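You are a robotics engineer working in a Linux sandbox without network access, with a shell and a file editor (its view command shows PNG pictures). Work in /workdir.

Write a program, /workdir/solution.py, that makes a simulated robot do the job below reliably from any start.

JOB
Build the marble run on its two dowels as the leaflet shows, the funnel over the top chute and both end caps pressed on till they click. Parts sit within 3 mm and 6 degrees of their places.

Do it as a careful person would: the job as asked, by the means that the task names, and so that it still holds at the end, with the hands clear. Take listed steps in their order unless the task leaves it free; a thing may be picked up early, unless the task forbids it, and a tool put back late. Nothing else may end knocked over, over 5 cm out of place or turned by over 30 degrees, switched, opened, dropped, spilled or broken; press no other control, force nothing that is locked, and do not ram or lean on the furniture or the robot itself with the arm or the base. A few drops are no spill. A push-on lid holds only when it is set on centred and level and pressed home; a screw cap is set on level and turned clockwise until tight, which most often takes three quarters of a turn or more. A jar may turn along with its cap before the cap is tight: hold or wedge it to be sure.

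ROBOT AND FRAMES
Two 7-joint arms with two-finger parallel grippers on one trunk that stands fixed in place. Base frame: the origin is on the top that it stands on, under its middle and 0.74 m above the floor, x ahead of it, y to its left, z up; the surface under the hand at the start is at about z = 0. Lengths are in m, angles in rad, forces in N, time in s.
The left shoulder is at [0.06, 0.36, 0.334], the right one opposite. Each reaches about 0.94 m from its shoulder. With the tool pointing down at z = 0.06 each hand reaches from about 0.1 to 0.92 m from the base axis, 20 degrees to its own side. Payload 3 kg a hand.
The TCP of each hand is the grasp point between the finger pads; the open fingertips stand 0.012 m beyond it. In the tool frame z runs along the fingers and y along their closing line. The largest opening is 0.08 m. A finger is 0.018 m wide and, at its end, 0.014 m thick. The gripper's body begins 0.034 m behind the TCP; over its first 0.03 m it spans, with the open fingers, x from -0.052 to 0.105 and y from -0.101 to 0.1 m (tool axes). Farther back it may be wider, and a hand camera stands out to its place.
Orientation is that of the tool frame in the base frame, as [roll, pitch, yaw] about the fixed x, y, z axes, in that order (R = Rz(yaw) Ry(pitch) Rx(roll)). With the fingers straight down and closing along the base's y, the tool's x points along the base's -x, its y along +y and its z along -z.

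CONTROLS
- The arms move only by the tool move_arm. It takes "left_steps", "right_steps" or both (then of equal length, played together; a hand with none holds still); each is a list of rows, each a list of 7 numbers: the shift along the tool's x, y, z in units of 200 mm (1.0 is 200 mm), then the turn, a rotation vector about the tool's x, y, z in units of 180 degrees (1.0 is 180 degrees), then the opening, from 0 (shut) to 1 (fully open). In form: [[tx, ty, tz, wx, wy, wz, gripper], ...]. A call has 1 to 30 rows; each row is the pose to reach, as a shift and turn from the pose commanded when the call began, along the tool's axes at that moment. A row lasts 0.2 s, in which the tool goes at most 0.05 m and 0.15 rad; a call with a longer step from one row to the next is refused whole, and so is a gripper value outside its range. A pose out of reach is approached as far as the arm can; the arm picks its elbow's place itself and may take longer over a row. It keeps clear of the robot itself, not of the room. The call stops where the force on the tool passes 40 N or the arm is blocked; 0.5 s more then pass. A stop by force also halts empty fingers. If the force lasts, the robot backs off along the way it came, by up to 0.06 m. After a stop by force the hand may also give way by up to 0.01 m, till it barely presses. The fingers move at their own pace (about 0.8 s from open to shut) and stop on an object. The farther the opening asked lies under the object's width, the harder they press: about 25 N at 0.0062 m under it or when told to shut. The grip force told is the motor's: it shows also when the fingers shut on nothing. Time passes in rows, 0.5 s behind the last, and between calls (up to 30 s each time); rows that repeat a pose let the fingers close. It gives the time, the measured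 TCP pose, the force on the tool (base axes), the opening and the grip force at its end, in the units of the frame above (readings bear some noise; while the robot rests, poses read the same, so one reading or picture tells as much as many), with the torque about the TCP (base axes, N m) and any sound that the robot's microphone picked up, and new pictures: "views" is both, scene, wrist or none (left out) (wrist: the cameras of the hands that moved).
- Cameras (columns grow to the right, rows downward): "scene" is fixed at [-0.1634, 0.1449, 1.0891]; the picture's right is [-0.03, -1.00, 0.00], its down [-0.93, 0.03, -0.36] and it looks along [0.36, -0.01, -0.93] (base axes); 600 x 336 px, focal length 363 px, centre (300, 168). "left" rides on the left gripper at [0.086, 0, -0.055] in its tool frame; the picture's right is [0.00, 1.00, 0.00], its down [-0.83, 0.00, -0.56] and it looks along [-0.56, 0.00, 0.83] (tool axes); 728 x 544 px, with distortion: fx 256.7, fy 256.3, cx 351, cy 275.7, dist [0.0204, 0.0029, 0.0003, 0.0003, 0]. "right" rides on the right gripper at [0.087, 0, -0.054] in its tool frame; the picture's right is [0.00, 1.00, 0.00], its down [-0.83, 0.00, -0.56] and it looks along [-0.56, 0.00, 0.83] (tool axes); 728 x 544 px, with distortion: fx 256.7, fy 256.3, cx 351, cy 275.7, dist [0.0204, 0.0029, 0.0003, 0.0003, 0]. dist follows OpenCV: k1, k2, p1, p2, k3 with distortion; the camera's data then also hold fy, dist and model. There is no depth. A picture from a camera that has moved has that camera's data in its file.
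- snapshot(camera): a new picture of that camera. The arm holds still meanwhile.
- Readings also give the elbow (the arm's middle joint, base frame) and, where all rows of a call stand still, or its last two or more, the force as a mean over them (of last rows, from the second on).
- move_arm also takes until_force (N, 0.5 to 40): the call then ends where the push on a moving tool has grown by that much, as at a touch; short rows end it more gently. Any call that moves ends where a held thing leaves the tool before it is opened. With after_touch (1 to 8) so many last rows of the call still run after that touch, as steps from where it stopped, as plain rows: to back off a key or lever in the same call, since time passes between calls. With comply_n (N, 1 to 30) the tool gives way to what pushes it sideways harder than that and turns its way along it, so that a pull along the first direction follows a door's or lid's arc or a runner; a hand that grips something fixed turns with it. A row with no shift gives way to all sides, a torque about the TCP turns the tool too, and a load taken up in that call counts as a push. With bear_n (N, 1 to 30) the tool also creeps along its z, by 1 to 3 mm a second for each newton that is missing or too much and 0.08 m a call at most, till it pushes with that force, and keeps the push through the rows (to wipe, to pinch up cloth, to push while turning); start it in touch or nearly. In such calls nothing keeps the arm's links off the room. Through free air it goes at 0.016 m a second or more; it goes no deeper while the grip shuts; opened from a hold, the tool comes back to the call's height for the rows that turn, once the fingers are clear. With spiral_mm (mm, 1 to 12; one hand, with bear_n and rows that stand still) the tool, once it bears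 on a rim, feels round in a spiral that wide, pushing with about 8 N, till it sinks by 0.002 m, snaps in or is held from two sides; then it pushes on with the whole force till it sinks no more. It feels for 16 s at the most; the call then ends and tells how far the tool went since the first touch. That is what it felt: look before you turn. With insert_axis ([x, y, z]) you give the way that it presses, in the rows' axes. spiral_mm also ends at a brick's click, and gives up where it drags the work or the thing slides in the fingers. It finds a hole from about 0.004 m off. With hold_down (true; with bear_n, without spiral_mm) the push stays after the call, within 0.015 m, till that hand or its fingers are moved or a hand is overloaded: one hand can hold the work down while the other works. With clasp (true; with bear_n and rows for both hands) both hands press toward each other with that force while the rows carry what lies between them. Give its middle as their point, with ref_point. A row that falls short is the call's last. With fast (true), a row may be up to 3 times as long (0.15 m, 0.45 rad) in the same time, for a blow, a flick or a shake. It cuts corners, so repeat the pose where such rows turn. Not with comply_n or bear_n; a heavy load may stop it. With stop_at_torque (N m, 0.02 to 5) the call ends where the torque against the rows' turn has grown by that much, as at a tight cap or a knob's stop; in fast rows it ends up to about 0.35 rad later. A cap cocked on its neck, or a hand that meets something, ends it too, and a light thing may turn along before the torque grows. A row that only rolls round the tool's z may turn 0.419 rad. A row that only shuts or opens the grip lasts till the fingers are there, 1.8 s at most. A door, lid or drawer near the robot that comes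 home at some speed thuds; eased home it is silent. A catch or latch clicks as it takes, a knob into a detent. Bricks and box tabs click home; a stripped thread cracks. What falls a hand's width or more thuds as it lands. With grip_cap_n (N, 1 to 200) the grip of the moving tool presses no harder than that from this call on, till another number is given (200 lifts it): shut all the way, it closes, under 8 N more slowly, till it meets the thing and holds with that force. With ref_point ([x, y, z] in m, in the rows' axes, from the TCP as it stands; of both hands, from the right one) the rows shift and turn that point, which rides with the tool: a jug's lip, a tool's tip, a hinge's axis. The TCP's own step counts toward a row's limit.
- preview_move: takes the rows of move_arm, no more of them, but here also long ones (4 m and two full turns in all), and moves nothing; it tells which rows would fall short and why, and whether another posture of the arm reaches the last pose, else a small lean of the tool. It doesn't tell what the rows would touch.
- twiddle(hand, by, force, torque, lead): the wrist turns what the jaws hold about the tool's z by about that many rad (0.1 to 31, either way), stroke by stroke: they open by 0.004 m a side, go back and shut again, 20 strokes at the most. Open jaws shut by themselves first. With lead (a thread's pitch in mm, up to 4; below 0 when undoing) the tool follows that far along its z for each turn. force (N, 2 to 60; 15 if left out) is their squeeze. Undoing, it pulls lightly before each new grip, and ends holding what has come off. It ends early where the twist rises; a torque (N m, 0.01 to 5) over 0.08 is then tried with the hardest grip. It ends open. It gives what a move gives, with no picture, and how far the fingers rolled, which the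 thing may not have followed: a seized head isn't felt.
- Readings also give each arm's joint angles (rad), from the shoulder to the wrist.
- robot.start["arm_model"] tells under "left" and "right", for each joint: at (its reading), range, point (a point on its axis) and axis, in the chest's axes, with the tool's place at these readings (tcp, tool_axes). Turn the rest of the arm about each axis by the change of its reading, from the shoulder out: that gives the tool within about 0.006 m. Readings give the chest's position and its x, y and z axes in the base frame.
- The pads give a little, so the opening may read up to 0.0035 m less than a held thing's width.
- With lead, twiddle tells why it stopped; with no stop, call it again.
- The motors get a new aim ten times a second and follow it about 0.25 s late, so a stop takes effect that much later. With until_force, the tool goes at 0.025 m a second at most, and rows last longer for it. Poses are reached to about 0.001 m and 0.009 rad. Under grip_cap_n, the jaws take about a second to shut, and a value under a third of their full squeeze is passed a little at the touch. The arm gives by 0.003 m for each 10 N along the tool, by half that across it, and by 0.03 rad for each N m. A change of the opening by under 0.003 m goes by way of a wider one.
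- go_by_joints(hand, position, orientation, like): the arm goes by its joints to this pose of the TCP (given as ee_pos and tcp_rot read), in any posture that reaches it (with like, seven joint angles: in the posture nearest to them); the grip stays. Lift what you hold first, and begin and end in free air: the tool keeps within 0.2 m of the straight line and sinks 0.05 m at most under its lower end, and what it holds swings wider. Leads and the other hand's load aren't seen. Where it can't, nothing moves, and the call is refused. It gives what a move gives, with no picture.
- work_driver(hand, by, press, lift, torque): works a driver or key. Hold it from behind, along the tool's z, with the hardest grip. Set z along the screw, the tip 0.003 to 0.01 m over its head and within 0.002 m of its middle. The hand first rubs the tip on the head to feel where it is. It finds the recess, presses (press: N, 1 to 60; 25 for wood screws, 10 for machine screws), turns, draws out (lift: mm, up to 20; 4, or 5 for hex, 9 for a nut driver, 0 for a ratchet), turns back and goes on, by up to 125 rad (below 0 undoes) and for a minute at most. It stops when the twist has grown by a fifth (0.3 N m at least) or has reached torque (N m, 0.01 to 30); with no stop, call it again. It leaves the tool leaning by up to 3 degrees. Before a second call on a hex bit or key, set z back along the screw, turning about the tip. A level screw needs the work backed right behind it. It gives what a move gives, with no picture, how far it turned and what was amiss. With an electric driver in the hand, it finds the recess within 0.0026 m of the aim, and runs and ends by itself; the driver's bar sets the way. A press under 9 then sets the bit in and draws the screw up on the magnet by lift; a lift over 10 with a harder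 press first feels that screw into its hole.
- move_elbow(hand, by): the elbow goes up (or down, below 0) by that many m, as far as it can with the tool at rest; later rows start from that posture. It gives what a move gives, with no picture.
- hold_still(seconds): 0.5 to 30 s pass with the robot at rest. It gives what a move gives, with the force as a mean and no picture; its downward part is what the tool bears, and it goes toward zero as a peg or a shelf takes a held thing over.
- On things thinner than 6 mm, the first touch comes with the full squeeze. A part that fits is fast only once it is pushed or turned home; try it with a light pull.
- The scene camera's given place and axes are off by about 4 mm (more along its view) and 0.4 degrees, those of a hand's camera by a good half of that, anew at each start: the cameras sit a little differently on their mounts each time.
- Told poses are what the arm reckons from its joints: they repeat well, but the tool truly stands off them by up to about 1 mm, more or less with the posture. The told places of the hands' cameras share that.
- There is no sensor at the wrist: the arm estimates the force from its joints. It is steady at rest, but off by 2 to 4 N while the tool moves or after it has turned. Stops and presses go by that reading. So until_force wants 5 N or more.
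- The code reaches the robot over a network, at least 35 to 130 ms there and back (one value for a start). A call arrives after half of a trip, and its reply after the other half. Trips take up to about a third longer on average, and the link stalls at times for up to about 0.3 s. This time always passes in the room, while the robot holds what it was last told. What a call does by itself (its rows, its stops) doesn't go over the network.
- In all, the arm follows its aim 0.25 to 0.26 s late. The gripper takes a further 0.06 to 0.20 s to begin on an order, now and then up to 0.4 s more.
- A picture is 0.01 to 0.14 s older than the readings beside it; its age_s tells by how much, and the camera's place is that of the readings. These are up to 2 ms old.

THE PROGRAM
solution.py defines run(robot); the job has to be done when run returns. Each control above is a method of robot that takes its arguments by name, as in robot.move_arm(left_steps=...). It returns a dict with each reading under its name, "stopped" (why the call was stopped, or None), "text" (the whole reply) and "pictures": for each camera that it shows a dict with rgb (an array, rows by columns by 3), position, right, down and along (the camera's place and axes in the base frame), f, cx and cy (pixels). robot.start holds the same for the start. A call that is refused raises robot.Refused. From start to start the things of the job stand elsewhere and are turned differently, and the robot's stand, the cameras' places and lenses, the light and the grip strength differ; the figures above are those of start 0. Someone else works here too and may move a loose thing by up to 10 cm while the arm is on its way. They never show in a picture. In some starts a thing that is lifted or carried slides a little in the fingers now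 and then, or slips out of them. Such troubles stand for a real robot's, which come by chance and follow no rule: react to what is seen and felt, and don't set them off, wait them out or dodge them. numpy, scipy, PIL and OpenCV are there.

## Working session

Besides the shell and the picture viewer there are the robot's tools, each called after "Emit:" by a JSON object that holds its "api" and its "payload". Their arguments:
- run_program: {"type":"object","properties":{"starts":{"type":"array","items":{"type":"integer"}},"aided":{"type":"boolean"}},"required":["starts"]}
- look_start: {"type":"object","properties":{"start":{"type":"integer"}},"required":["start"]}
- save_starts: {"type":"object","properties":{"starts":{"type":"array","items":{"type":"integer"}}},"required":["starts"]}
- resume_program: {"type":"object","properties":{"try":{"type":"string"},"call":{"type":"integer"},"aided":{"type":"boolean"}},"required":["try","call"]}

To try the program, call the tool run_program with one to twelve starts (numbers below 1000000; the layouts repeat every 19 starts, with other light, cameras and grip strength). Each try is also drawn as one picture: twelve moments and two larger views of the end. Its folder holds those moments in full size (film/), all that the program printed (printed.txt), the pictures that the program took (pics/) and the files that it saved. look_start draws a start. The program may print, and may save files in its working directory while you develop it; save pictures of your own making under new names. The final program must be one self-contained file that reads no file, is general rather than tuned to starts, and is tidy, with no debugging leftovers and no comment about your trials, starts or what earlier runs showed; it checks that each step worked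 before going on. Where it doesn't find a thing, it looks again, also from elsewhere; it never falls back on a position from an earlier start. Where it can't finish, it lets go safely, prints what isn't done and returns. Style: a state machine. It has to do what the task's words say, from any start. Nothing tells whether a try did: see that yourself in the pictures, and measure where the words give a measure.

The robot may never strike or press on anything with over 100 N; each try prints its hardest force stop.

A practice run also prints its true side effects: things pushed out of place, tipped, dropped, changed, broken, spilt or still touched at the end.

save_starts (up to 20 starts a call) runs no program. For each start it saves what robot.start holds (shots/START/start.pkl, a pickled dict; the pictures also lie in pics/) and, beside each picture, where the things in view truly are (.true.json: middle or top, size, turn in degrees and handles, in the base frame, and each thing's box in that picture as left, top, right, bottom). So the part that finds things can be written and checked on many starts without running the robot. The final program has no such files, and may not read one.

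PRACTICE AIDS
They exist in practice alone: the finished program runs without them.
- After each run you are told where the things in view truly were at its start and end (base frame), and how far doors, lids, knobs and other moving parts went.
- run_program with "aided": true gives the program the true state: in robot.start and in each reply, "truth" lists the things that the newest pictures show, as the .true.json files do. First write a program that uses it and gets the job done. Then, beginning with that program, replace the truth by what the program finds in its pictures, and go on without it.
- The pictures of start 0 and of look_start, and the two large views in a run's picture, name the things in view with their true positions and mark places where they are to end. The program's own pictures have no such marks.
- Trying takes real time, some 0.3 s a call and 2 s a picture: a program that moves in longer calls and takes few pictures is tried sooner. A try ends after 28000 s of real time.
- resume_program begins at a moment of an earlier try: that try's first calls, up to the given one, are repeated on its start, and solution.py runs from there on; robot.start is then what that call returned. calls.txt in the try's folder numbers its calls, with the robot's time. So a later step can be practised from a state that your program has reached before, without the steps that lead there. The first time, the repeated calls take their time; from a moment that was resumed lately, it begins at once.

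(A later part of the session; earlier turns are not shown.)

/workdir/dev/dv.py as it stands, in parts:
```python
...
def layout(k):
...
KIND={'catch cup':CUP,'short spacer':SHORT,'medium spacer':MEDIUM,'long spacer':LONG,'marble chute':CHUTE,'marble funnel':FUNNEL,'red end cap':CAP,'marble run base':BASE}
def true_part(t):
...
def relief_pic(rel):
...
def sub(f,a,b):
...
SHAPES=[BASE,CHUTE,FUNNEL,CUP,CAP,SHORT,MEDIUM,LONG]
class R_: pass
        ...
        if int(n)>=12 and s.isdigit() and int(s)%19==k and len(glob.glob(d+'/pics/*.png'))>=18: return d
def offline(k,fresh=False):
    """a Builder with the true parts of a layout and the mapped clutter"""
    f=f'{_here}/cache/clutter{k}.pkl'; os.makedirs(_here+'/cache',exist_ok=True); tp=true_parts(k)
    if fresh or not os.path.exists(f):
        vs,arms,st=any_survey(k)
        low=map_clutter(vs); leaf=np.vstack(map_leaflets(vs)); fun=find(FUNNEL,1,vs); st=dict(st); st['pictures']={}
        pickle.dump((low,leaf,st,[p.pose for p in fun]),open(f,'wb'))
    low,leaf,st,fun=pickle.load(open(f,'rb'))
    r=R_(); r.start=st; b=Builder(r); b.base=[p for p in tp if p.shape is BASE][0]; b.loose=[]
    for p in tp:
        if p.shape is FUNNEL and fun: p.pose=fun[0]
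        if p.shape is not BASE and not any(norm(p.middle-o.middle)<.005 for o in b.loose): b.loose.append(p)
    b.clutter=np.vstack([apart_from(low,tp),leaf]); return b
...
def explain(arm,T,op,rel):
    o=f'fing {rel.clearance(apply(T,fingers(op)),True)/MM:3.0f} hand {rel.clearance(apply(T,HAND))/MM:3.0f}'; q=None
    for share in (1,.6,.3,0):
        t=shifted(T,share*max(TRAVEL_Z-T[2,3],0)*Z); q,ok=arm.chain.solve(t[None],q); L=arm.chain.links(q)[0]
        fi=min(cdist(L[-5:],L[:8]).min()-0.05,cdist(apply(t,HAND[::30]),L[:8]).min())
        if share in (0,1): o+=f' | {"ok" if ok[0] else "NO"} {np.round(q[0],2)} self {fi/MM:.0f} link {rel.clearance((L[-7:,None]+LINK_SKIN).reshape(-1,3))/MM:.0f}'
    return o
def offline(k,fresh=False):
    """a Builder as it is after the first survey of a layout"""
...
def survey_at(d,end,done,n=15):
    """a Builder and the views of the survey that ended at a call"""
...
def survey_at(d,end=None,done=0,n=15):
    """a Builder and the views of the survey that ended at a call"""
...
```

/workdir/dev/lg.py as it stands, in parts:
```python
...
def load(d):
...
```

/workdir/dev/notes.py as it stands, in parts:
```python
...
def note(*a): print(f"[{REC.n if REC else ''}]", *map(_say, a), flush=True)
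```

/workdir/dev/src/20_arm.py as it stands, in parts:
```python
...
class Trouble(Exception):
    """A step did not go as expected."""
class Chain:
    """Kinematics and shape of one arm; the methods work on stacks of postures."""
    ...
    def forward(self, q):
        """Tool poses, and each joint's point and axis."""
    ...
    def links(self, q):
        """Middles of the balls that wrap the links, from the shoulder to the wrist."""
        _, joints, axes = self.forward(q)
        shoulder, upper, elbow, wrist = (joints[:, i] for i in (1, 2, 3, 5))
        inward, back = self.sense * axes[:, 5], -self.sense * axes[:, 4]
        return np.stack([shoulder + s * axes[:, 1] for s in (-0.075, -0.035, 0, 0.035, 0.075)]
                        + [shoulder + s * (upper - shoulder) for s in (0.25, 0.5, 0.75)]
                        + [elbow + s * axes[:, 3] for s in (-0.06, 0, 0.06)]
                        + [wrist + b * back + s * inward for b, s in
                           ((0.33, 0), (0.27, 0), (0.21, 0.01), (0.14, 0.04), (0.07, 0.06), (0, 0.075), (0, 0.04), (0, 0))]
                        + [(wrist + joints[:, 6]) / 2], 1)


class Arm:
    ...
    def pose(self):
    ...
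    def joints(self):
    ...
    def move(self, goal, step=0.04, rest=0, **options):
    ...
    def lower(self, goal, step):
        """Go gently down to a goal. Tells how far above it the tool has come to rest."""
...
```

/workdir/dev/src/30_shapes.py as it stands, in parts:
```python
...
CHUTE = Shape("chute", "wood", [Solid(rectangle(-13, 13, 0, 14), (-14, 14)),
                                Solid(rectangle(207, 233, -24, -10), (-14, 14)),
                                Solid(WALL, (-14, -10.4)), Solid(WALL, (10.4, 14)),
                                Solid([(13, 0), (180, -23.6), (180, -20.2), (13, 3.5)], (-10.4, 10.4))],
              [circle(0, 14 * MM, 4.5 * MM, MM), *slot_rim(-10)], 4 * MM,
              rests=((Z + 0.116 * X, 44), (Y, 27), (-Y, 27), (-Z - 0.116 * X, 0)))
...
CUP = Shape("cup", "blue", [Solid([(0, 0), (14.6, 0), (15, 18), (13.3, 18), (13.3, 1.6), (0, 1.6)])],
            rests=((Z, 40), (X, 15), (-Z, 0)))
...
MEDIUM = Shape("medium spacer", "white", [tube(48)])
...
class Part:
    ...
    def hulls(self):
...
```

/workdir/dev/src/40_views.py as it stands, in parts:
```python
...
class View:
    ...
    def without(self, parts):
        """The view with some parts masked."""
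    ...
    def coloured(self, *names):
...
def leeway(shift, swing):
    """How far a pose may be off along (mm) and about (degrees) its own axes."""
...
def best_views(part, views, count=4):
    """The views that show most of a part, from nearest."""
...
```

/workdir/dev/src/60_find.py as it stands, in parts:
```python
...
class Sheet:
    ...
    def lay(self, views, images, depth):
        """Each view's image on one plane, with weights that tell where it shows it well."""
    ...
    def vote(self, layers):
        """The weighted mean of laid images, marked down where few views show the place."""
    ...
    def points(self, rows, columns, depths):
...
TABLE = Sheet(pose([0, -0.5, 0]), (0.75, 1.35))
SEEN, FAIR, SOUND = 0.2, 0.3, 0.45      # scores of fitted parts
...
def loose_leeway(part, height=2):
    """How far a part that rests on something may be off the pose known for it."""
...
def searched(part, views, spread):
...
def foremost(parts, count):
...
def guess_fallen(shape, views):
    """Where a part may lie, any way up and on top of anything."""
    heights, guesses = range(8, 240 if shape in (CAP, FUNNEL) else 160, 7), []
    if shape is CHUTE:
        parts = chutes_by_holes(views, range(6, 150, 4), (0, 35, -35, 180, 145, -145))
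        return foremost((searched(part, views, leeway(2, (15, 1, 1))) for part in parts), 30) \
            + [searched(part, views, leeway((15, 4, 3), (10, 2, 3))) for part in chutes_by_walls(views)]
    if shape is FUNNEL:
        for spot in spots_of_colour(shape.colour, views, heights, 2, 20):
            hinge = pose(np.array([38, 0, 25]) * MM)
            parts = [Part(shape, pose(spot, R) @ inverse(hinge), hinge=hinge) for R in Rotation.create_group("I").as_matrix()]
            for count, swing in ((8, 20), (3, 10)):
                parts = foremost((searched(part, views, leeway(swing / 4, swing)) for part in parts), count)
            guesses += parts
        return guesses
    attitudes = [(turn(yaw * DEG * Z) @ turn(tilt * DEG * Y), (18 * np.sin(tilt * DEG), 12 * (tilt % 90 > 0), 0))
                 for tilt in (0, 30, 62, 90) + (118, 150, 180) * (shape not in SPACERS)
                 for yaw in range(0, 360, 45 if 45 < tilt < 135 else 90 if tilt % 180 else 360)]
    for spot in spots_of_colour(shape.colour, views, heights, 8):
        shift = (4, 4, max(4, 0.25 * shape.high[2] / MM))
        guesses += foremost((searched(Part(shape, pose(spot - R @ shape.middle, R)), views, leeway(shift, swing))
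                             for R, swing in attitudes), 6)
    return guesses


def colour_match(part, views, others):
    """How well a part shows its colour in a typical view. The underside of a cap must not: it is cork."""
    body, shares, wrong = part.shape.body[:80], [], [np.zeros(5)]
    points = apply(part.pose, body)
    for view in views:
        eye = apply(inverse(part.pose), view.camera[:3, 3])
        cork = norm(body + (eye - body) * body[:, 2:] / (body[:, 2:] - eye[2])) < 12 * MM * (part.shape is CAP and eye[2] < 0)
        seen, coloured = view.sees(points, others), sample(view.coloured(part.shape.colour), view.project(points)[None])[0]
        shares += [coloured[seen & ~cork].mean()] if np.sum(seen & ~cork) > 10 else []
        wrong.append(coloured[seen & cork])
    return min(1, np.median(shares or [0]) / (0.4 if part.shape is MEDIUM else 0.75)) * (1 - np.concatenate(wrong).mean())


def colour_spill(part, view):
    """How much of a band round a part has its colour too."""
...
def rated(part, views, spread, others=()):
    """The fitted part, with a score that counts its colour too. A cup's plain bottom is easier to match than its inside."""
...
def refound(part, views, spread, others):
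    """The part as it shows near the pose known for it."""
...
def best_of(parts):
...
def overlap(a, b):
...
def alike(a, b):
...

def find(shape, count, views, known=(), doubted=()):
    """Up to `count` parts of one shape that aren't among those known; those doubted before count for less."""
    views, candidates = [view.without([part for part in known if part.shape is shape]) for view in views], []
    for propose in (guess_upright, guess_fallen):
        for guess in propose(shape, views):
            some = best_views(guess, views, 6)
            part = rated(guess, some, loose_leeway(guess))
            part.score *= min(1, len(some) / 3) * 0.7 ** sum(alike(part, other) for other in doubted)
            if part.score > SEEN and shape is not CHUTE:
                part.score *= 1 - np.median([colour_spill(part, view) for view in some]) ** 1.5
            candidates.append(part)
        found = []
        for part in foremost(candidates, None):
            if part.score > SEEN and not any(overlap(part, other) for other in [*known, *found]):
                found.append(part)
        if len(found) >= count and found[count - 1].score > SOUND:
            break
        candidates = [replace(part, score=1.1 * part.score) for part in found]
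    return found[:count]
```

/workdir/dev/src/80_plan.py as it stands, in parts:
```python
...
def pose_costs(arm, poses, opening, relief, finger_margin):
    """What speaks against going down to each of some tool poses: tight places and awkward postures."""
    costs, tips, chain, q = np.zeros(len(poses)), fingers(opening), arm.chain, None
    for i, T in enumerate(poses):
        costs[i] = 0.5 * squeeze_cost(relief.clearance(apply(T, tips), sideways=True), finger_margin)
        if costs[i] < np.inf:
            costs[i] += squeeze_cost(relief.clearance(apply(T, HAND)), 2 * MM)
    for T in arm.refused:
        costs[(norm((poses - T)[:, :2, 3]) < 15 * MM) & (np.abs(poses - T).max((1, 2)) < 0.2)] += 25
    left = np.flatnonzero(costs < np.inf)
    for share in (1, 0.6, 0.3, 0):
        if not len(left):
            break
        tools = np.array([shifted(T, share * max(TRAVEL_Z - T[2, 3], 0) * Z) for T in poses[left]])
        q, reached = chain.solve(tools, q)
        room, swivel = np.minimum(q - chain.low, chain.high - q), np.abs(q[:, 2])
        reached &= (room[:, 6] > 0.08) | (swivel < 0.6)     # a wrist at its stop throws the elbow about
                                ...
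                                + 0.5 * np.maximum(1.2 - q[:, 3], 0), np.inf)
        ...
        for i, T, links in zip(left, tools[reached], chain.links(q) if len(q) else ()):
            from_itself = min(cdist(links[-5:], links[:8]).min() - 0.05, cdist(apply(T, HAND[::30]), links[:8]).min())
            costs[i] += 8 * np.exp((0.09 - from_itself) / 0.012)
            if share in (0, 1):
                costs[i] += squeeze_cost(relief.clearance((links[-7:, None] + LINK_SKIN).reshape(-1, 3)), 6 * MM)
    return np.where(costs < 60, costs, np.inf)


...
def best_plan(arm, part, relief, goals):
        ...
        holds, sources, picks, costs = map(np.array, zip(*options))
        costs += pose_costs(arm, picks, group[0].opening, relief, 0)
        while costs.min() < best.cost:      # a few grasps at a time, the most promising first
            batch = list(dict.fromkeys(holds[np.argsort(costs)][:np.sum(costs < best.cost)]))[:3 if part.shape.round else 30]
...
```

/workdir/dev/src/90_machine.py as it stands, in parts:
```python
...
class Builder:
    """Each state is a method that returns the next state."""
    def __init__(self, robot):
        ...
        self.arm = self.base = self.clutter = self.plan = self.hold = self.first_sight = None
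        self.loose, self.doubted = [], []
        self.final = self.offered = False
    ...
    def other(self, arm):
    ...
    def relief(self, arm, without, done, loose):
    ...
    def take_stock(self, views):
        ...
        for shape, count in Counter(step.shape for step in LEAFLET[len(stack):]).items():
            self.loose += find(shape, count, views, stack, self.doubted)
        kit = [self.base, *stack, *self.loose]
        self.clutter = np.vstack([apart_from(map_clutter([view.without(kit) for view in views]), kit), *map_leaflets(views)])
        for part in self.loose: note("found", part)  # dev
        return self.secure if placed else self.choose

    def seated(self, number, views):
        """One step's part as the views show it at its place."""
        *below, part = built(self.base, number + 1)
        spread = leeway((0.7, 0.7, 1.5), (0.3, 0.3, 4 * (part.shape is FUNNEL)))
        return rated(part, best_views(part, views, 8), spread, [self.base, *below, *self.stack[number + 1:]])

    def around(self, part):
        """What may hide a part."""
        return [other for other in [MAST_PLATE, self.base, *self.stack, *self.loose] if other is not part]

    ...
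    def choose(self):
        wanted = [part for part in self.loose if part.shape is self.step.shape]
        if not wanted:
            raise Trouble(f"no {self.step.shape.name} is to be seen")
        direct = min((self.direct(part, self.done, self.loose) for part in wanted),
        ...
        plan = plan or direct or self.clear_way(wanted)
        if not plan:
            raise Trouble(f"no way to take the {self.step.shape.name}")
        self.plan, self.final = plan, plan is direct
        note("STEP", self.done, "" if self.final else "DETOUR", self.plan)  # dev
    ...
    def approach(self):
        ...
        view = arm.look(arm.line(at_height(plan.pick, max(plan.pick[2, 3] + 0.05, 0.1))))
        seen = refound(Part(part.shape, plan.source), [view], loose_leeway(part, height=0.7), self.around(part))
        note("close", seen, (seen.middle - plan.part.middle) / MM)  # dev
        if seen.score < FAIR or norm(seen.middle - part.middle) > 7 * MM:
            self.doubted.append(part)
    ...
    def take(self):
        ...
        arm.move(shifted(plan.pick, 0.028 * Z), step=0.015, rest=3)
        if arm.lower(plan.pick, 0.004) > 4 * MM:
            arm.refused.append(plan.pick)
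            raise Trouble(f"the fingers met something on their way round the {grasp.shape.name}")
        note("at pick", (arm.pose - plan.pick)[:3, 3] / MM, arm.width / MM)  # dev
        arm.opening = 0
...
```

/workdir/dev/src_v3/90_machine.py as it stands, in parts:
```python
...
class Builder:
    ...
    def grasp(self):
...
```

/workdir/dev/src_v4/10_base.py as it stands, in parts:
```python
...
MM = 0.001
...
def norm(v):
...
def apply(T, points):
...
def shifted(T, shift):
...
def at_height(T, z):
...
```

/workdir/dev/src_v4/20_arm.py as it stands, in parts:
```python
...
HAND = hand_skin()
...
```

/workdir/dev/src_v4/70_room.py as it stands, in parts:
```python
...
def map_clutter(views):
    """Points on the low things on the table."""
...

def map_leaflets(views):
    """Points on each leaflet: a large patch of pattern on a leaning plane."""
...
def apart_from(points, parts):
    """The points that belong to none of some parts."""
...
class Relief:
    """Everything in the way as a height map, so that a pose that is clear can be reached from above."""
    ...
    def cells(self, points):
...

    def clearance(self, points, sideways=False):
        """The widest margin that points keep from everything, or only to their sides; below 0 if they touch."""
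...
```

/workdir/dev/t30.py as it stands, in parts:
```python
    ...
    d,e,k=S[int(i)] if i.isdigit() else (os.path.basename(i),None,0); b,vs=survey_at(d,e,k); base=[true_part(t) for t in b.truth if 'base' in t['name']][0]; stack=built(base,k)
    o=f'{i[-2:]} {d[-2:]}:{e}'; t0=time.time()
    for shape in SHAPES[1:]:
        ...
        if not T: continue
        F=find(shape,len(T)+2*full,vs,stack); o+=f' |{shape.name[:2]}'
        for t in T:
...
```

View /tmp/a.png

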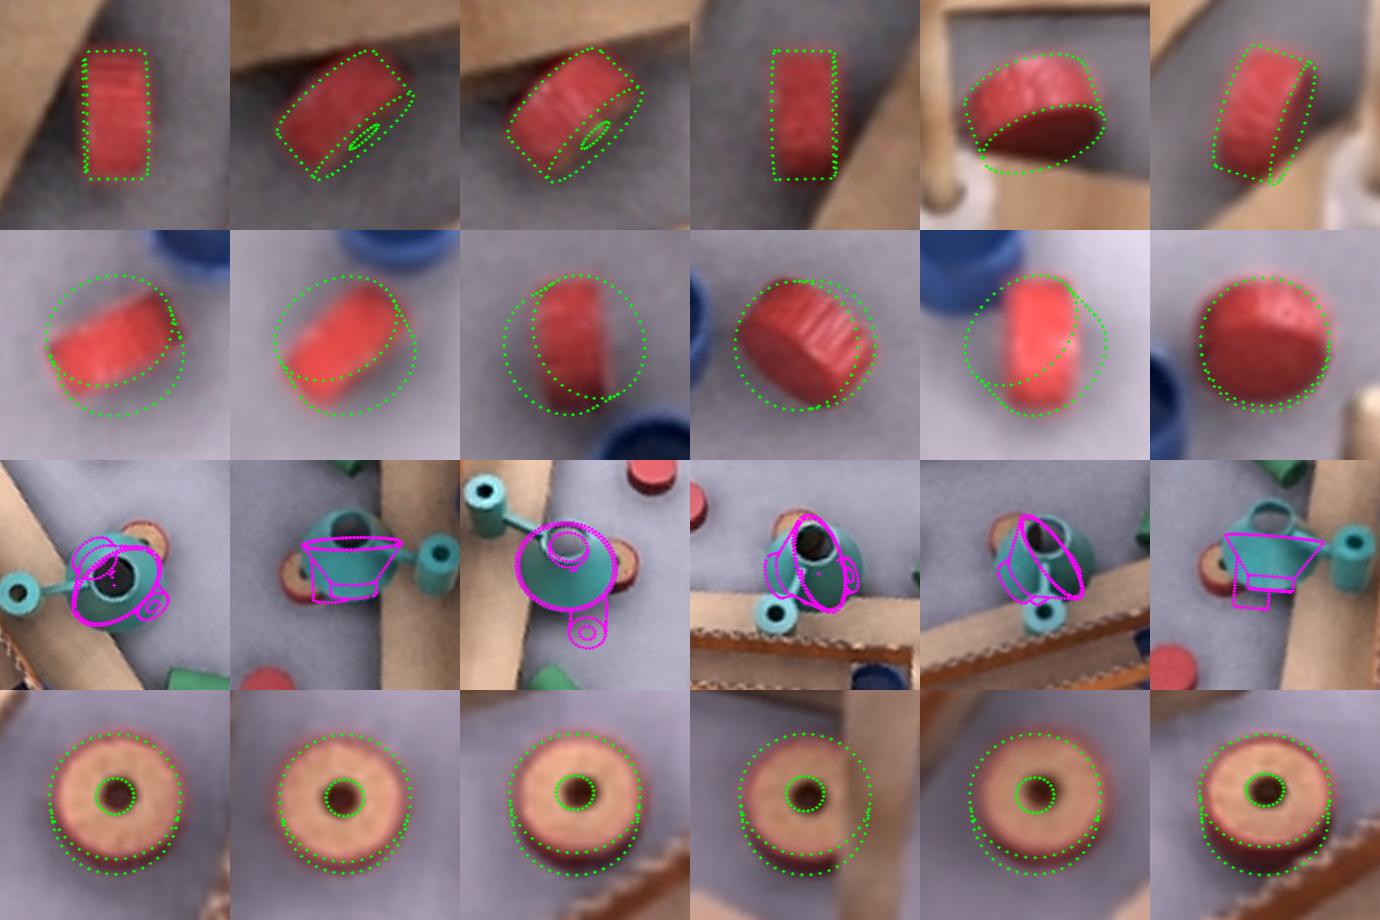

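```bash
cd /workdir/dev; python - <<'E'
from dv import sub
f='src/60_find.py'
sub(f,'''        shares += [coloured[seen & ~cork].mean()] if np.sum(seen & ~cork) > 10 else []
        wrong.append(coloured[seen & cork])
    return min(1, np.median(shares or [0]) / (0.4 if part.shape is MEDIUM else 0.75)) * (1 - np.concatenate(wrong).mean())
''','''        shares += [np.average(np.abs(coloured - cork), weights=seen * (1 - 0.85 * cork))] if seen.sum() > 10 else []
        wrong.append(coloured[seen & cork])
    return min(1, np.median(shares or [0]) / (0.4 if part.shape is MEDIUM else 0.75)) \\
        * min(1, 1.7 * (1 - np.concatenate(wrong).mean()))
''')
sub(f,'''            for count, swing in ((8, 20), (3, 10)):
                parts = foremost((searched(part, views, leeway(swing / 4, swing)) for part in parts), count)''','''            for count, swing in ((25, 24), (8, 18), (3, 9)):
                parts = foremost((searched(part, views, leeway(swing / 3, swing)) for part in parts), count)''')
sub(f,'''                             for R, swing in attitudes), 6)''','''                             for R, swing in attitudes), 10)''')
sub(f,'''def find(shape, count, views, known=(), doubted=()):
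    """Up to `count` parts of one shape that aren't among those known; those doubted before count for less."""''','''def find(shape, count, views, known, trust):
    """Up to `count` parts of one shape that aren't among those known, with scores weighted by `trust`."""''')
sub(f,'''            part.score *= min(1, len(some) / 3) * 0.7 ** sum(alike(part, other) for other in doubted)
            if part.score > SEEN and shape is not CHUTE:
                part.score *= 1 - np.median([colour_spill(part, view) for view in some]) ** 1.5
            candidates.append(part)
''','''            if part.score > SEEN:
                spill = np.median([colour_spill(part, view) for view in some]) * (shape is not CHUTE)
                candidates.append(replace(part, score=part.score * trust(part) * min(1, len(some) / 3) * (1 - spill ** 1.5)))
''')
sub(f,'''        candidates = [replace(part, score=1.1 * part.score) for part in found]
''','''        candidates = [replace(part, score=part.score * (1.1 if part.score > SOUND else 1)) for part in found]
''')
f='src/90_machine.py'
sub(f,'views, stack, self.doubted)','views, stack, self.trust)')
sub(f,'''        for part in self.loose: note("found", part)  # dev
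        return self.secure if placed else self.choose
''','''        for part in self.loose: note("found", part)  # dev
        if not self.first_views:
            self.first_views, self.first_stock = views, list(map(copy.copy, self.loose))
        return self.secure if placed else self.choose

    def trust(self, part):
        """A find counts for less if it has failed a closer look, or has shown from the first without passing for a part."""
        doubts = sum(alike(part, other) for other in self.doubted)
        if not any(overlap(part, other) for other in self.first_stock if other.shape is part.shape):
            doubts += 2 * (rated(part, best_views(part, self.first_views, 6), loose_leeway(part)).score > 0.7 * part.score)
        return 0.7 ** doubts
''')
sub(f,'self.loose, self.doubted = [], []','self.loose, self.doubted, self.first_views, self.first_stock = [], [], [], []')
sub(f,'''        if not plan:
            raise Trouble(f"no way''','''        if not plan:
            self.doubted += [part for part in wanted if part.score < SOUND]
            raise Trouble(f"no way''')
sub(f,'''        seen = refound(Part(part.shape, plan.source), [view], loose_leeway(part, height=0.7), self.around(part))
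''','''        expected = Part(part.shape, plan.source)
        seen = best_of(refound(guess, [view], loose_leeway(expected, height=0.7), self.around(part))
                       for guess in [expected] + [expected.flipped] * int(part.shape is CUP and abs(part.pose[2, 2]) > 0.8))
''')
sub(f,'''        if seen.score < FAIR or norm(seen.middle - part.middle) > 7 * MM:''','''        if seen.score < FAIR or not alike(seen, expected):''')
sub('t30.py','F=find(shape,len(T)+2*full,vs,stack)','F=find(shape,len(T)+2*full,vs,stack,b.trust)')
sub('t30.py',"    o=f'{i[-2:]}","    if e: b0,b.first_views=survey_at(d); b.first_stock=[true_part(t) for t in b0.truth]\n    o=f'{i[-2:]}")
E
timeout 570 ./two.sh t30.py $(seq 0 16)
```

```text
0 61:168 |ch 58 49 54 |fu 58 |en 35(t0 e4 d96)!! 82 |sh 74 59 |lo 74 77 34s
1 61:265 |ch 51 48 51 |fu 50 |en 24(t0 e7 d84)!! 42 |sh 71 55 |lo 78 57 56s
2 62:240 |ch 59 56 |fu 52 |en 61 87 |sh 69 |lo 42 26s
3 62:315 |ch 64 62 |fu 54 |en 58 78 |sh 46 |lo 41 59s
4 63:116 |ch 54 51 63 |fu 63 |cu 65 |en 70 77 |sh 70 74 73 |me 68 |lo 78 76 22s
5 63:195 |ch 51 48 64 |fu 62 |cu 57 |en 77 54 |sh 75 46 74 |me 66 |lo 81 75 36s
6 69:122 |ch 62 MISSED t0 [369. 283.  34.] 57 F35 |fu 58 |cu 66 |en 79 68 |sh 74 76 71 |me 73 |lo 73 81 48s
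7 69:213 |ch 61 MISSED t0 [369. 283.  34.] 56 |fu 59 |cu 67 |en 85 68 |sh 73 74 75 |me 64 |lo 71 81 49s
8 70:122 |ch 52 50(t0 e3 d1)!! 48(t0 e3 d0)!! |fu 64 |cu 70 |en 43(t180 e2 d-7)!! 85 |sh 68 72 77 |me 55 |lo 59 72 37s
9 70:209 |ch 56 57 55 |fu 63 |cu 50 |en 47 75 |sh 53 62 75 |me 61 |lo 59(t90 e3 d-1)!! 71 53s
10 71:236 |ch 50 52 |fu 53 |en 85 60 |sh 73 |lo 73 53s
11 71:306 |ch 54 60 |fu 56 |en 86 55 |sh 54 |lo 79 60s
12 75:104 |ch 57 53 53 |fu 59 |cu 66 |en 70 77 |sh 74 73 72 |me 68 |lo 79 70 26s
13 75:186 |ch 66 45 51 |fu 53 |cu 64 |en 67 77 |sh 43 66 78 |me 72 |lo 57 76 68s
14 76:307 |ch 62 54 |fu 53 |en 87 MISSED t180 [460.  54.   7.] F30 |sh 85 49 |lo 76 66 50s
15 78:125 |ch 57 57 55 |fu 56 |cu 44 |en 78 65 |sh 70 55 71 |me 52 |lo 52 89 54s
16 78:206 |ch 58 48 54 |fu 57 |cu 49 |en MISSED t0 [469.  16.   7.] 67 F38[362 128  11] |sh MISSED t0 [478.  63.  12.] 40(t0 e3 d9)!! 60 |me 48 |lo MISSED t99 [ 325. -145.   19.] 86 55s
```

```bash
cd /workdir/dev; grep -B4 "met something" ../runs/019_start74/printed.txt | grep -v "every row" | cut -c1-170 | head -24; python - <<'E'
from dv import *
import dv; dv.note=lambda *a:None
b,vs=survey_at('019_start74'); b.take_stock(vs)
print([(t['name'],(t['centre']*1000).tolist(),t['size']) for t in b.things if 'rack' in t['name'] or 'rest' in t['name'] or 'stand' in t['name']])
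rel=Relief(b.clutter,b.base); im=relief_pic(rel)[100:400,200:750]
tot=0;cnt=0
for img,w in TABLE.lay(vs,[v.rgb for v in vs],.01): tot=tot+img*w[...,None]; cnt=cnt+w[...,None]
mos=(tot/(cnt+1e-6)).astype(np.uint8).transpose(1,0,2)[::-1,::-1,::-1]
cv2.imwrite('/tmp/a.png',np.vstack([cv2.resize(im,(1320,720),interpolation=0),cv2.resize(mos[68:368,72:622],(1320,720))]))
E
```

```text
[327] close short spacer [ 289.9 -220.5   15.8] [ -0.1  -0.1 110. ] sc 0.71 <err [ 0.9  0.5 -0.2] y30 t0> [ 0.3  0.4 -0. ]
  [329] move_arm stopped in row 9 (left hand): the force on the tool changed by as much as was asked; the commanded pose now lies on the row's line, as far along as the t
  [330] move_arm stopped in row 2 (left hand): the force on the tool changed by as much as was asked; the commanded pose now lies on the row's line, as far along as the t
Trouble: the fingers met something on their way round the short spacer
--
[366] close short spacer [ 290.  -221.4   16. ] [ 0.1 -0.1 90. ] sc 0.71 <err [ 1.  -0.4  0. ] y30 t0> [0.2 0.  0.2]
  [368] move_arm stopped in row 9 (left hand): the force on the tool changed by as much as was asked; the commanded pose now lies on the row's line, as far along as the t
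  [369] move_arm stopped in row 3 (left hand): the force on the tool changed by as much as was asked; the commanded pose now lies on the row's line, as far along as the t
Trouble: the fingers met something on their way round the short spacer
--
[405] close short spacer [ 290.3 -221.7   15.9] [  0.1   0.2 100. ] sc 0.70 <err [ 0.3  0.3 -0.1] y30 t0> [ 0.4  0.1 -0. ]
  [407] move_arm stopped in row 8 (left hand): the force on the tool changed by as much as was asked; the commanded pose now lies on the row's line, as far along as the t
  [408] move_arm stopped in row 3 (left hand): the force on the tool changed by as much as was asked; the commanded pose now lies on the row's line, as far along as the t
Trouble: the fingers met something on their way round the short spacer
--
[444] close short spacer [ 290.2 -221.3   16.3] [ 0.4  0.5 90. ] sc 0.71 <err [0.2 0.7 0.3] y30 t0> [0.3 0.6 0.4]
  [446] move_arm stopped in row 8 (left hand): the force on the tool changed by as much as was asked; the commanded pose now lies on the row's line, as far along as the t
  [447] move_arm stopped in row 3 (left hand): the force on the tool changed by as much as was asked; the commanded pose now lies on the row's line, as far along as the t
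Trouble: the fingers met something on their way round the short spacer
[('chute rest', [329.0, 316.0, 22.0], [0.13, 0.26, 0.044]), ('spacer rack', [322.0, -203.0, 15.0], [0.104, 0.28, 0.029])]
```

View /tmp/a.png

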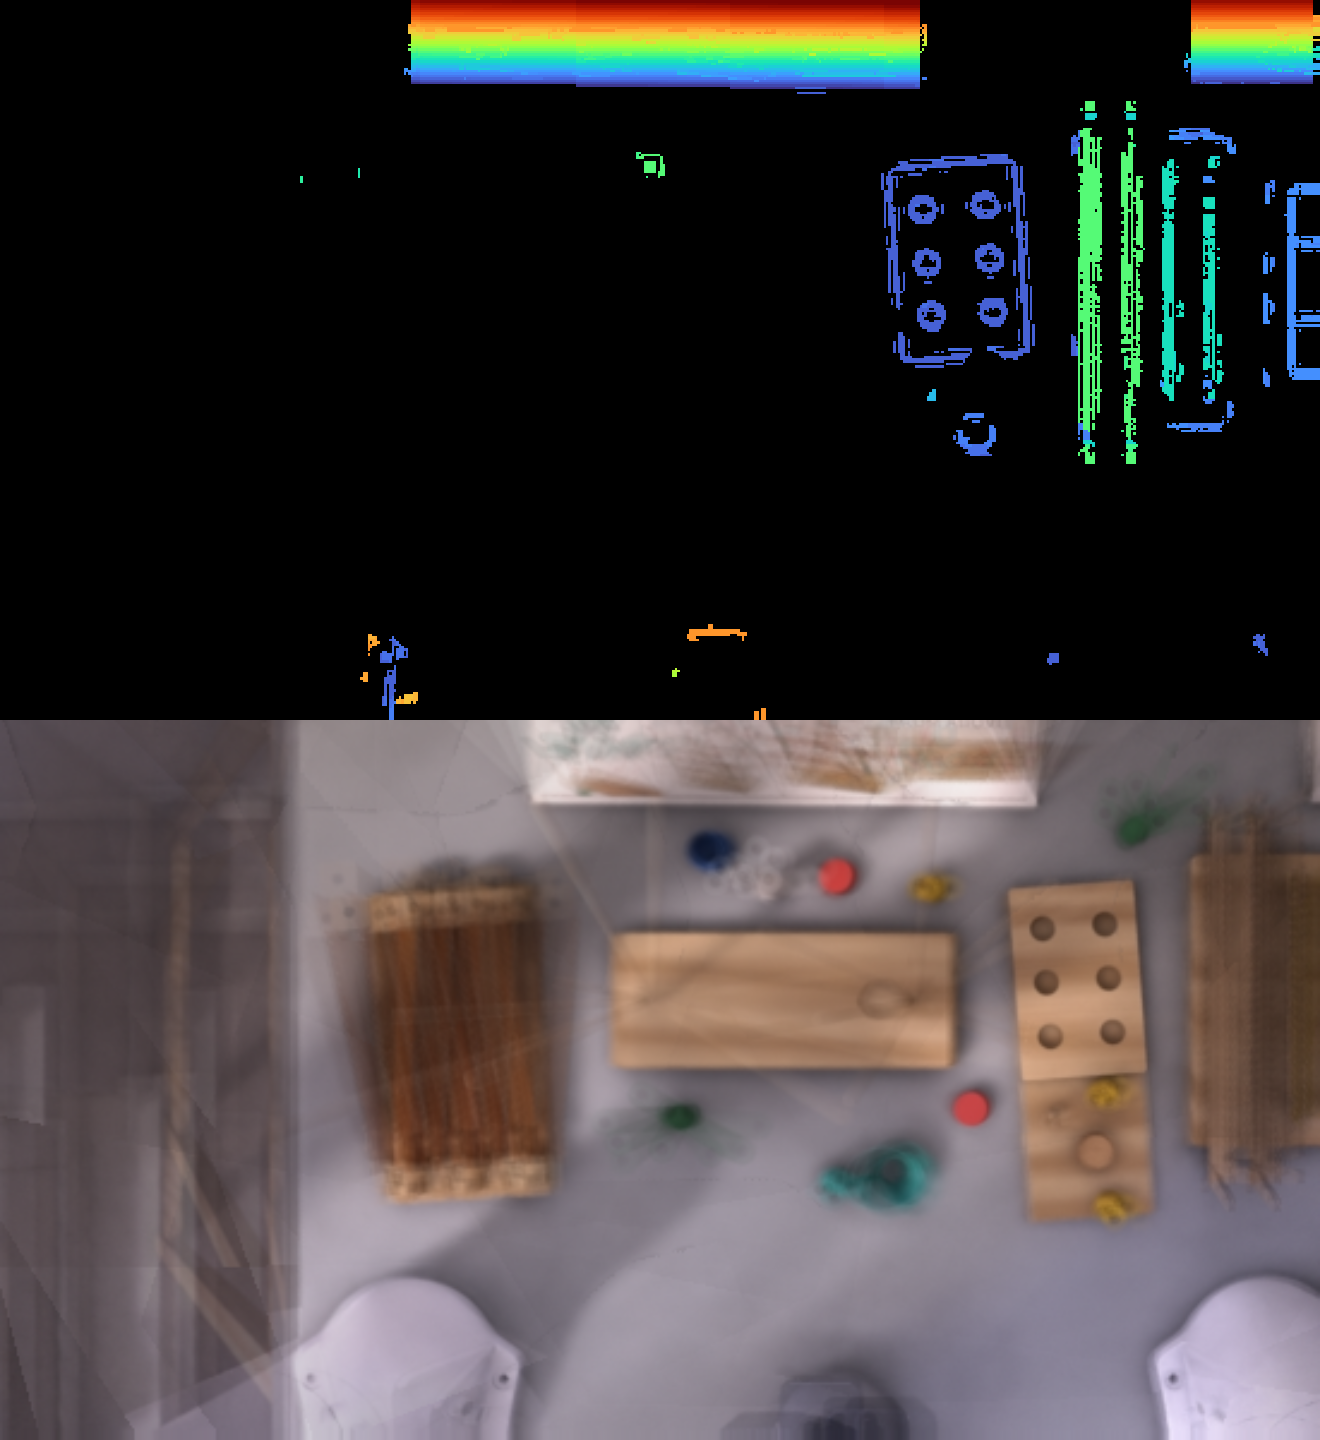

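```bash
cd /workdir/dev; python - <<'E'
from dv import sub
sub('src/70_room.py','''def map_leaflets(views):''','''def map_boards(views):
    """Points on plain wood, which has too little pattern to match."""
    wood = TABLE.vote(TABLE.lay(views, [view.coloured("wood") for view in views], 6 * MM)) > 0.75
    return TABLE.points(*np.nonzero(ndimage.binary_opening(wood, iterations=3)), 6 * MM)


def map_leaflets(views):''')
f='src/90_machine.py'
sub(f,'''        self.clutter = np.vstack([apart_from(map_clutter([view.without(kit) for view in views]), kit), *map_leaflets(views)])
''','''        rest = [view.without(kit) for view in views]
        props = [end - 6 * MM * Z for part in self.loose if part.shape is CHUTE for end in part.hulls[:2]]
        self.clutter = np.vstack([apart_from(np.vstack([map_clutter(rest), map_boards(rest)]), kit),
                                  *props, *map_leaflets(views)])
''')
sub(f,'''        if arm.lower(plan.pick, 0.004) > 4 * MM:
            arm.refused.append(plan.pick)
            raise Trouble(f"the fingers met something on their way round the {grasp.shape.name}")
''','''        short = arm.lower(plan.pick, 0.004)
        if short > 7 * MM:
            arm.refused.append(plan.pick)
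            raise Trouble(f"the hand met something on its way to the {grasp.shape.name}")
        if short > 1.5 * MM:
            arm.move(shifted(plan.pick, (short + MM) * Z), rest=2)
''')
sub(f,'''        if not wanted:
''','''        wanted = [part for part in wanted if part.score > FAIR] or wanted[:self.setbacks > 0]
        if not wanted:
''')
sub('src/80_plan.py','.max((1, 2)) < 0.2)] += 25','.max((1, 2)) < 0.45)] += 25')
sub('src/80_plan.py','''        costs += pose_costs(arm, picks, group[0].opening, relief, 0)
''','''        costs += pose_costs(arm, picks, group[0].opening, relief, 0) + 100 * relief.covers(part)
''')
sub('src/70_room.py','''    def clearance(self''','''    def covers(self, part):
        """The share of a part that lies under something."""
        body = apply(part.pose, part.shape.body)
        return np.mean(self.grown[self.cells(body)][:, 0] > body[:, 2] + 14 * MM)

    def clearance(self''')
E
W=230 ./seg.sh 019_start73 62 76; W=230 ./seg.sh 019_start73 100 112;  python - <<'E'
from dv import *
L=lg.load('../runs/019_start73')
for i in (72,73,74,108,109,110):
    n,kw,r=L[i]; print(i,n,r.get('left_ee_pos'),r.get('left_tcp_rot'),r.get('left_joint angles'),r.get('left_force'))
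print(L[74][2]['text'][-700:])
print([(t['name'],t['centre'],t['size']) for t in layout(16) if t['name'] not in KIND and 'rail' not in t['name']][:12])
E
```

```text
[62] in hand medium spacer [365.9 354.9 293. ] [  0.    0.  134.7] sc 0.68 <err [-0.1 -0.1  1. ] y-71 t0> [-0.5  0.1  0.1] [0. 0. 0.] 18.20
[62] retarget 1.11
[62] base base [364.9 244.8 123.8] [ -0.1   0.1 -90. ] sc 0.69 <err [-0.1 -0.2  0.8] y-90 t0> [-0.8 -0.1  0.2]
[66] entry -0.69 [ 0.3 -0.2 -0.7] [ 1.   1.8 -2.9]
[67] down 0.11 [ 0.2 -0.4  0.1] [-0.4 -1.8 -1.6]
  [68] move_arm heard: thud
[69] verify medium spacer [364.9 354.5  43.1] [  0.  -0. -90.] sc 0.72 <err [-0.1  0.5  1.1] y-70 t0>
[69] STEP 2  left short spacer cost 10.6 w20 pick [472 342  17] yaw 140 pitch 21 grasp [ 0  0 16] yaw 360 pitch 21 to [365 134 187] yaw 45 pitch 21
[73] close short spacer [472.5 341.3  12. ] [  0.2   0.1 140. ] sc 0.88 <err [ 0.5 -0.7  0. ] y28 t0> [ 0.6 -0.7 -0.6]
  [74] move_arm the left wrist leant on something, up to 17 N | stopped in row 3 (left hand): the arm was blocked (hand on something outside)
Trouble: stopped in row 3 (left hand): the arm was blocked (hand on something outside)
[101] STEP 2  left short spacer cost 10.1 w20 pick [472 342  17] yaw 320 pitch -21 grasp [ 0  0 16] yaw 0 pitch -21 to [365 135 187] yaw 225 pitch -21
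[109] close short spacer [472.2 341.7  12.4] [  0.1  -0.1 -40. ] sc 0.86 <err [ 0.2 -0.3  0.4] y28 t0> [ 0.1 -0.4 -0. ]
  [110] move_arm the left wrist leant on something, up to 22 N | stopped in row 3 (left hand): the arm was blocked
Trouble: stopped in row 3 (left hand): the arm was blocked
72 preview_move None None None None
73 move_arm [0.4723, 0.342, 0.0996] [3.136, 0.368, 2.438] [0.377, 0.129, -0.215, 2.669, 1.459, 0.208, -1.957] [-0.2, 0.8, -2.5]
74 move_arm [0.4739, 0.3424, 0.0833] [3.131, 0.37, 2.438] [0.368, 0.194, -0.202, 2.627, 1.588, 0.213, -2.082] [-1.0, 0.3, -1.1]
108 preview_move None None None None
109 move_arm [0.4724, 0.3418, 0.1002] [3.138, -0.37, -0.7] [-0.187, 0.127, 0.342, 2.676, 1.391, 0.154, 1.222] [-2.4, -0.9, 5.1]
110 move_arm [0.4731, 0.3418, 0.0843] [3.138, -0.37, -0.7] [-0.194, 0.194, 0.349, 2.635, 1.506, 0.131, 1.094] [-1.4, -1.1, 5.0]
 -2.082]
left_elbow: [0.197, 0.325, 0.6288]
right_ee_pos: [-0.3003, -0.6622, 0.34]
right_tcp_rot: [-3.142, 0.002, 0.693]
right_force: [-6.6, -0.3, -1.8]
right_moment: [0.78, -0.74, 0.52]
right_gripper_width: 0.0375
right_gripper_force: 0.0
right_joint angles: [-2.36, -0.239, -0.08, 2.313, -0.021, 1.065, 0.021]
right_elbow: [0.0519, -0.359, 0.6611]
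left joints allow a turn about the tool's z of: [1.571, -4.014]
the left wrist leant on something, up to 17 N
chest position: [-0.0, -0.0001, 0.334]
chest axes: [[1.0, 0.0, 0.0], [0.0, 1.0, 0.0], [0.0, 0.0, 1.0]]
stops so far: 1
stopped in row 3 (left hand): the arm was blocked (hand on something outside); the commanded pose is now the measured one
[('marble run leaflet', [0.629, 0.245, 0.133], [0.42, 0.193, 0.265]), ('spacer rack', [0.365, 0.015, 0.015], [0.104, 0.28, 0.029]), ('chute rest', [0.252, 0.514, 0.022], [0.13, 0.26, 0.044]), ('peg soccer leaflet', [0.629, -0.405, 0.133], [0.42, 0.193, 0.265]), ('red peg player', [0.364, -0.611, 0.032], [0.018, 0.018, 0.054])]
```

```bash
cd /workdir/dev; python - <<'E'
from dv import *
import dv; dv.note=lambda *a:None
L=lg.load('../runs/019_start73'); b=offline(16); arm=b.arms[0]; ch=Chain(L[0][2],'left')
print(ch.low,ch.high)
for i in (74,110):
    r=L[i][2]; q=np.array([r['left_joint angles']]); T,J,A=ch.forward(q); print('joints',np.round(J[0,3:]*1000).tolist(),'axes',A[0,4:].round(2).tolist()); print(np.round(ch.links(q)[0,-7:]*1000).tolist())
    print('hand max x',apply(T[0],HAND)[:,0].max()); rel=b.relief(arm,None,2,[])
    print(explain(arm,at_height(T[0],.017),.028,rel))
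E
ls ../runs/019_start73/film | head -20; grep -n "" ../runs/019_start73/calls.txt | sed -n '74,76p;110,111p' | cut -c1-80
```

```text
[-2.86 -1.73 -2.86  0.1  -2.86 -0.58 -3.65] [2.86 1.73 2.86 3.04 2.86 3.12 2.08]
joints [[197.0, 325.0, 629.0], [397.0, 304.0, 291.0], [397.0, 304.0, 291.0], [446.0, 364.0, 177.0]] axes [[-0.32, 0.02, 0.95], [-0.93, 0.16, -0.32], [-0.28, 0.23, 0.93]]
[[339.0, 306.0, 493.0], [389.0, 300.0, 436.0], [430.0, 296.0, 377.0], [467.0, 292.0, 315.0], [434.0, 298.0, 304.0], [397.0, 304.0, 291.0], [421.0, 334.0, 234.0]]
hand max x 0.5451401505625482
fing  20 hand   6 | ok [-0.01 -0.55 -0.01  2.68  0.34  0.76 -0.94] self 269 link 28 | ok [ 0.15  0.42 -0.01  2.48  1.97  0.2  -2.51] self 308 link 20
joints [[200.0, 359.0, 629.0], [395.0, 307.0, 292.0], [395.0, 307.0, 292.0], [446.0, 366.0, 178.0]] axes [[-0.31, 0.11, 0.95], [-0.93, 0.18, -0.32], [-0.28, 0.24, 0.93]]
[[340.0, 328.0, 494.0], [389.0, 315.0, 437.0], [429.0, 304.0, 378.0], [464.0, 293.0, 316.0], [432.0, 300.0, 305.0], [395.0, 307.0, 292.0], [420.0, 336.0, 235.0]]
hand max x 0.5448823682359607
fing  20 hand   6 | ok [-0.3  -0.57  0.26  2.66  0.55  0.83  2.05] self 272 link 28 | ok [0.13 0.42 0.01 2.48 1.95 0.21 0.65] self 317 link 20
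00_0s.png
01_42s.png
02_69s.png
03_134s.png
04_181s.png
05_259s.png
06_325s.png
07_488s.png
08_605s.png
09_843s.png
10_986s.png
11_1137s.png
74:74 247.0 s move_arm
75:75 248.2 s move_arm
76:76 251.3 s move_arm
110:110 378.0 s move_arm
111:111 379.2 s move_arm
```

```bash
cd /workdir/dev; python - <<'E'
from dv import sub
sub('src/20_arm.py','''        _, joints, axes = self.forward(q)
''','''        T, joints, axes = self.forward(q)
''')
sub('src/20_arm.py','''                        + [(wrist + joints[:, 6]) / 2], 1)''','''                        + [(wrist + T[:, :3, 3] - b * T[:, :3, 2]) / 2 for b in (0.1, 0.21)], 1)''')
sub('src/80_plan.py','cdist(links[-5:]','cdist(links[-6:]')
sub('src/80_plan.py','links[-7:, None]','links[-8:, None]')
s=open('dv.py').read()
s+='''
def offline(k,fresh=False):
    """a Builder as it is after the first survey of a layout"""
    f=f'{_here}/cache/stockB{k}.pkl'; r=R_()
    if fresh or not os.path.exists(f):
        b,vs=survey_at(glob.glob(f'{_here}/../runs/01[78]_start{k+38}')[0]); st=dict(b.robot.start); st['pictures']={}
        b.take_stock(vs)
        pickle.dump((st,b.clutter,[(SHAPES.index(p.shape),p.pose,p.score) for p in [b.base,*b.loose]]),open(f,'wb'))
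    r.start,clutter,parts=pickle.load(open(f,'rb')); b=Builder(r); b.clutter=clutter
    b.base,*b.loose=[Part(SHAPES[i],T,s) for i,T,s in parts]; return b
'''
open('dv.py','w').write(s.replace('L[-7:,None]','L[-8:,None]').replace('cdist(L[-5:]','cdist(L[-6:]'))
E
timeout 1500 ./two.sh t11.py $(seq 0 18)
```

```text
 0 [cuL12>175,-35] FAIL no cup is to be seen 5s
 1 cuL6 meL0 shL2 chL14 shL2 loL0 chL4 loR0 shR8 chL5 fuL4 enR1 enL11 34s
 2 cuL6 meR1 shR3 chR9 shR4 loL0 chL7 loR0 shL6 chL3 fuR4 enR1 enL8 31s
 3 cuL13 meL2 shR10 [enR12>136,156] chL7 shR10 loL1 chL9 loL4 shR3 chL4 fuL5 enR5 FAIL no end cap is to be seen 42s
 4 cuL6 meL1 shL3 chR8 shL7 loL0 chR1 loR0 shL5 chR2 fuR4 enR2 enR2 31s
 5 cuL7 meL0 shL2 chR8 shR6 loL0 chL1 loR1 shR4 chR4 fuL4 enR1 enR3 31s
 6 cuL6 meL0 shL2 [enR2>215,115] chR9 shR6 loL0 chR2 loL0 shL1 chL4 fuL4 enR1 FAIL no end cap is to be seen 48s
 7 cuL9 meR1 shR2 chR8 shR2 loL0 chL3 [fuL4>205,-20] loL8 shR5 chR3 FAIL no funnel is to be seen 43s
 8 cuL7 meL2 shR1 chL4 shR7 loL0 chR8 loR0 shL1 chR3 fuR9 enR2 enL9 39s
 9 [cuR9>155,-25] FAIL no cup is to be seen 5s
10 [cuR12>235,105] FAIL no cup is to be seen 6s
11 cuL34 meL1 shR9 chL8 shL7 loR0 chL11 loR3 shL6 chL4 fuL5 enL10 enR4 33s
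12 cuL10 meL1 shL1 chL11 shR1 loL0 chL2 loL1 shL2 chR5 fuR3 enR1 enL2 39s
13 [cuL9>195,-35] FAIL no cup is to be seen 6s
14 cuL6 meL1 shL2 chR8 shL1 loL0 chR1 loR1 shL2 chR1 fuL4 enL1 enR4 37s
15 cuL7 meL0 shR3 chR9 shR1 loL0 chL3 loL0 shR4 chR2 fuL19 enR3 enL3 57s
16 cuR27 FAIL no medium spacer is to be seen 4s
17 [cuR14>153,-107] FAIL no cup is to be seen 6s
18 [cuR7>195,-25] FAIL no cup is to be seen 7s
```

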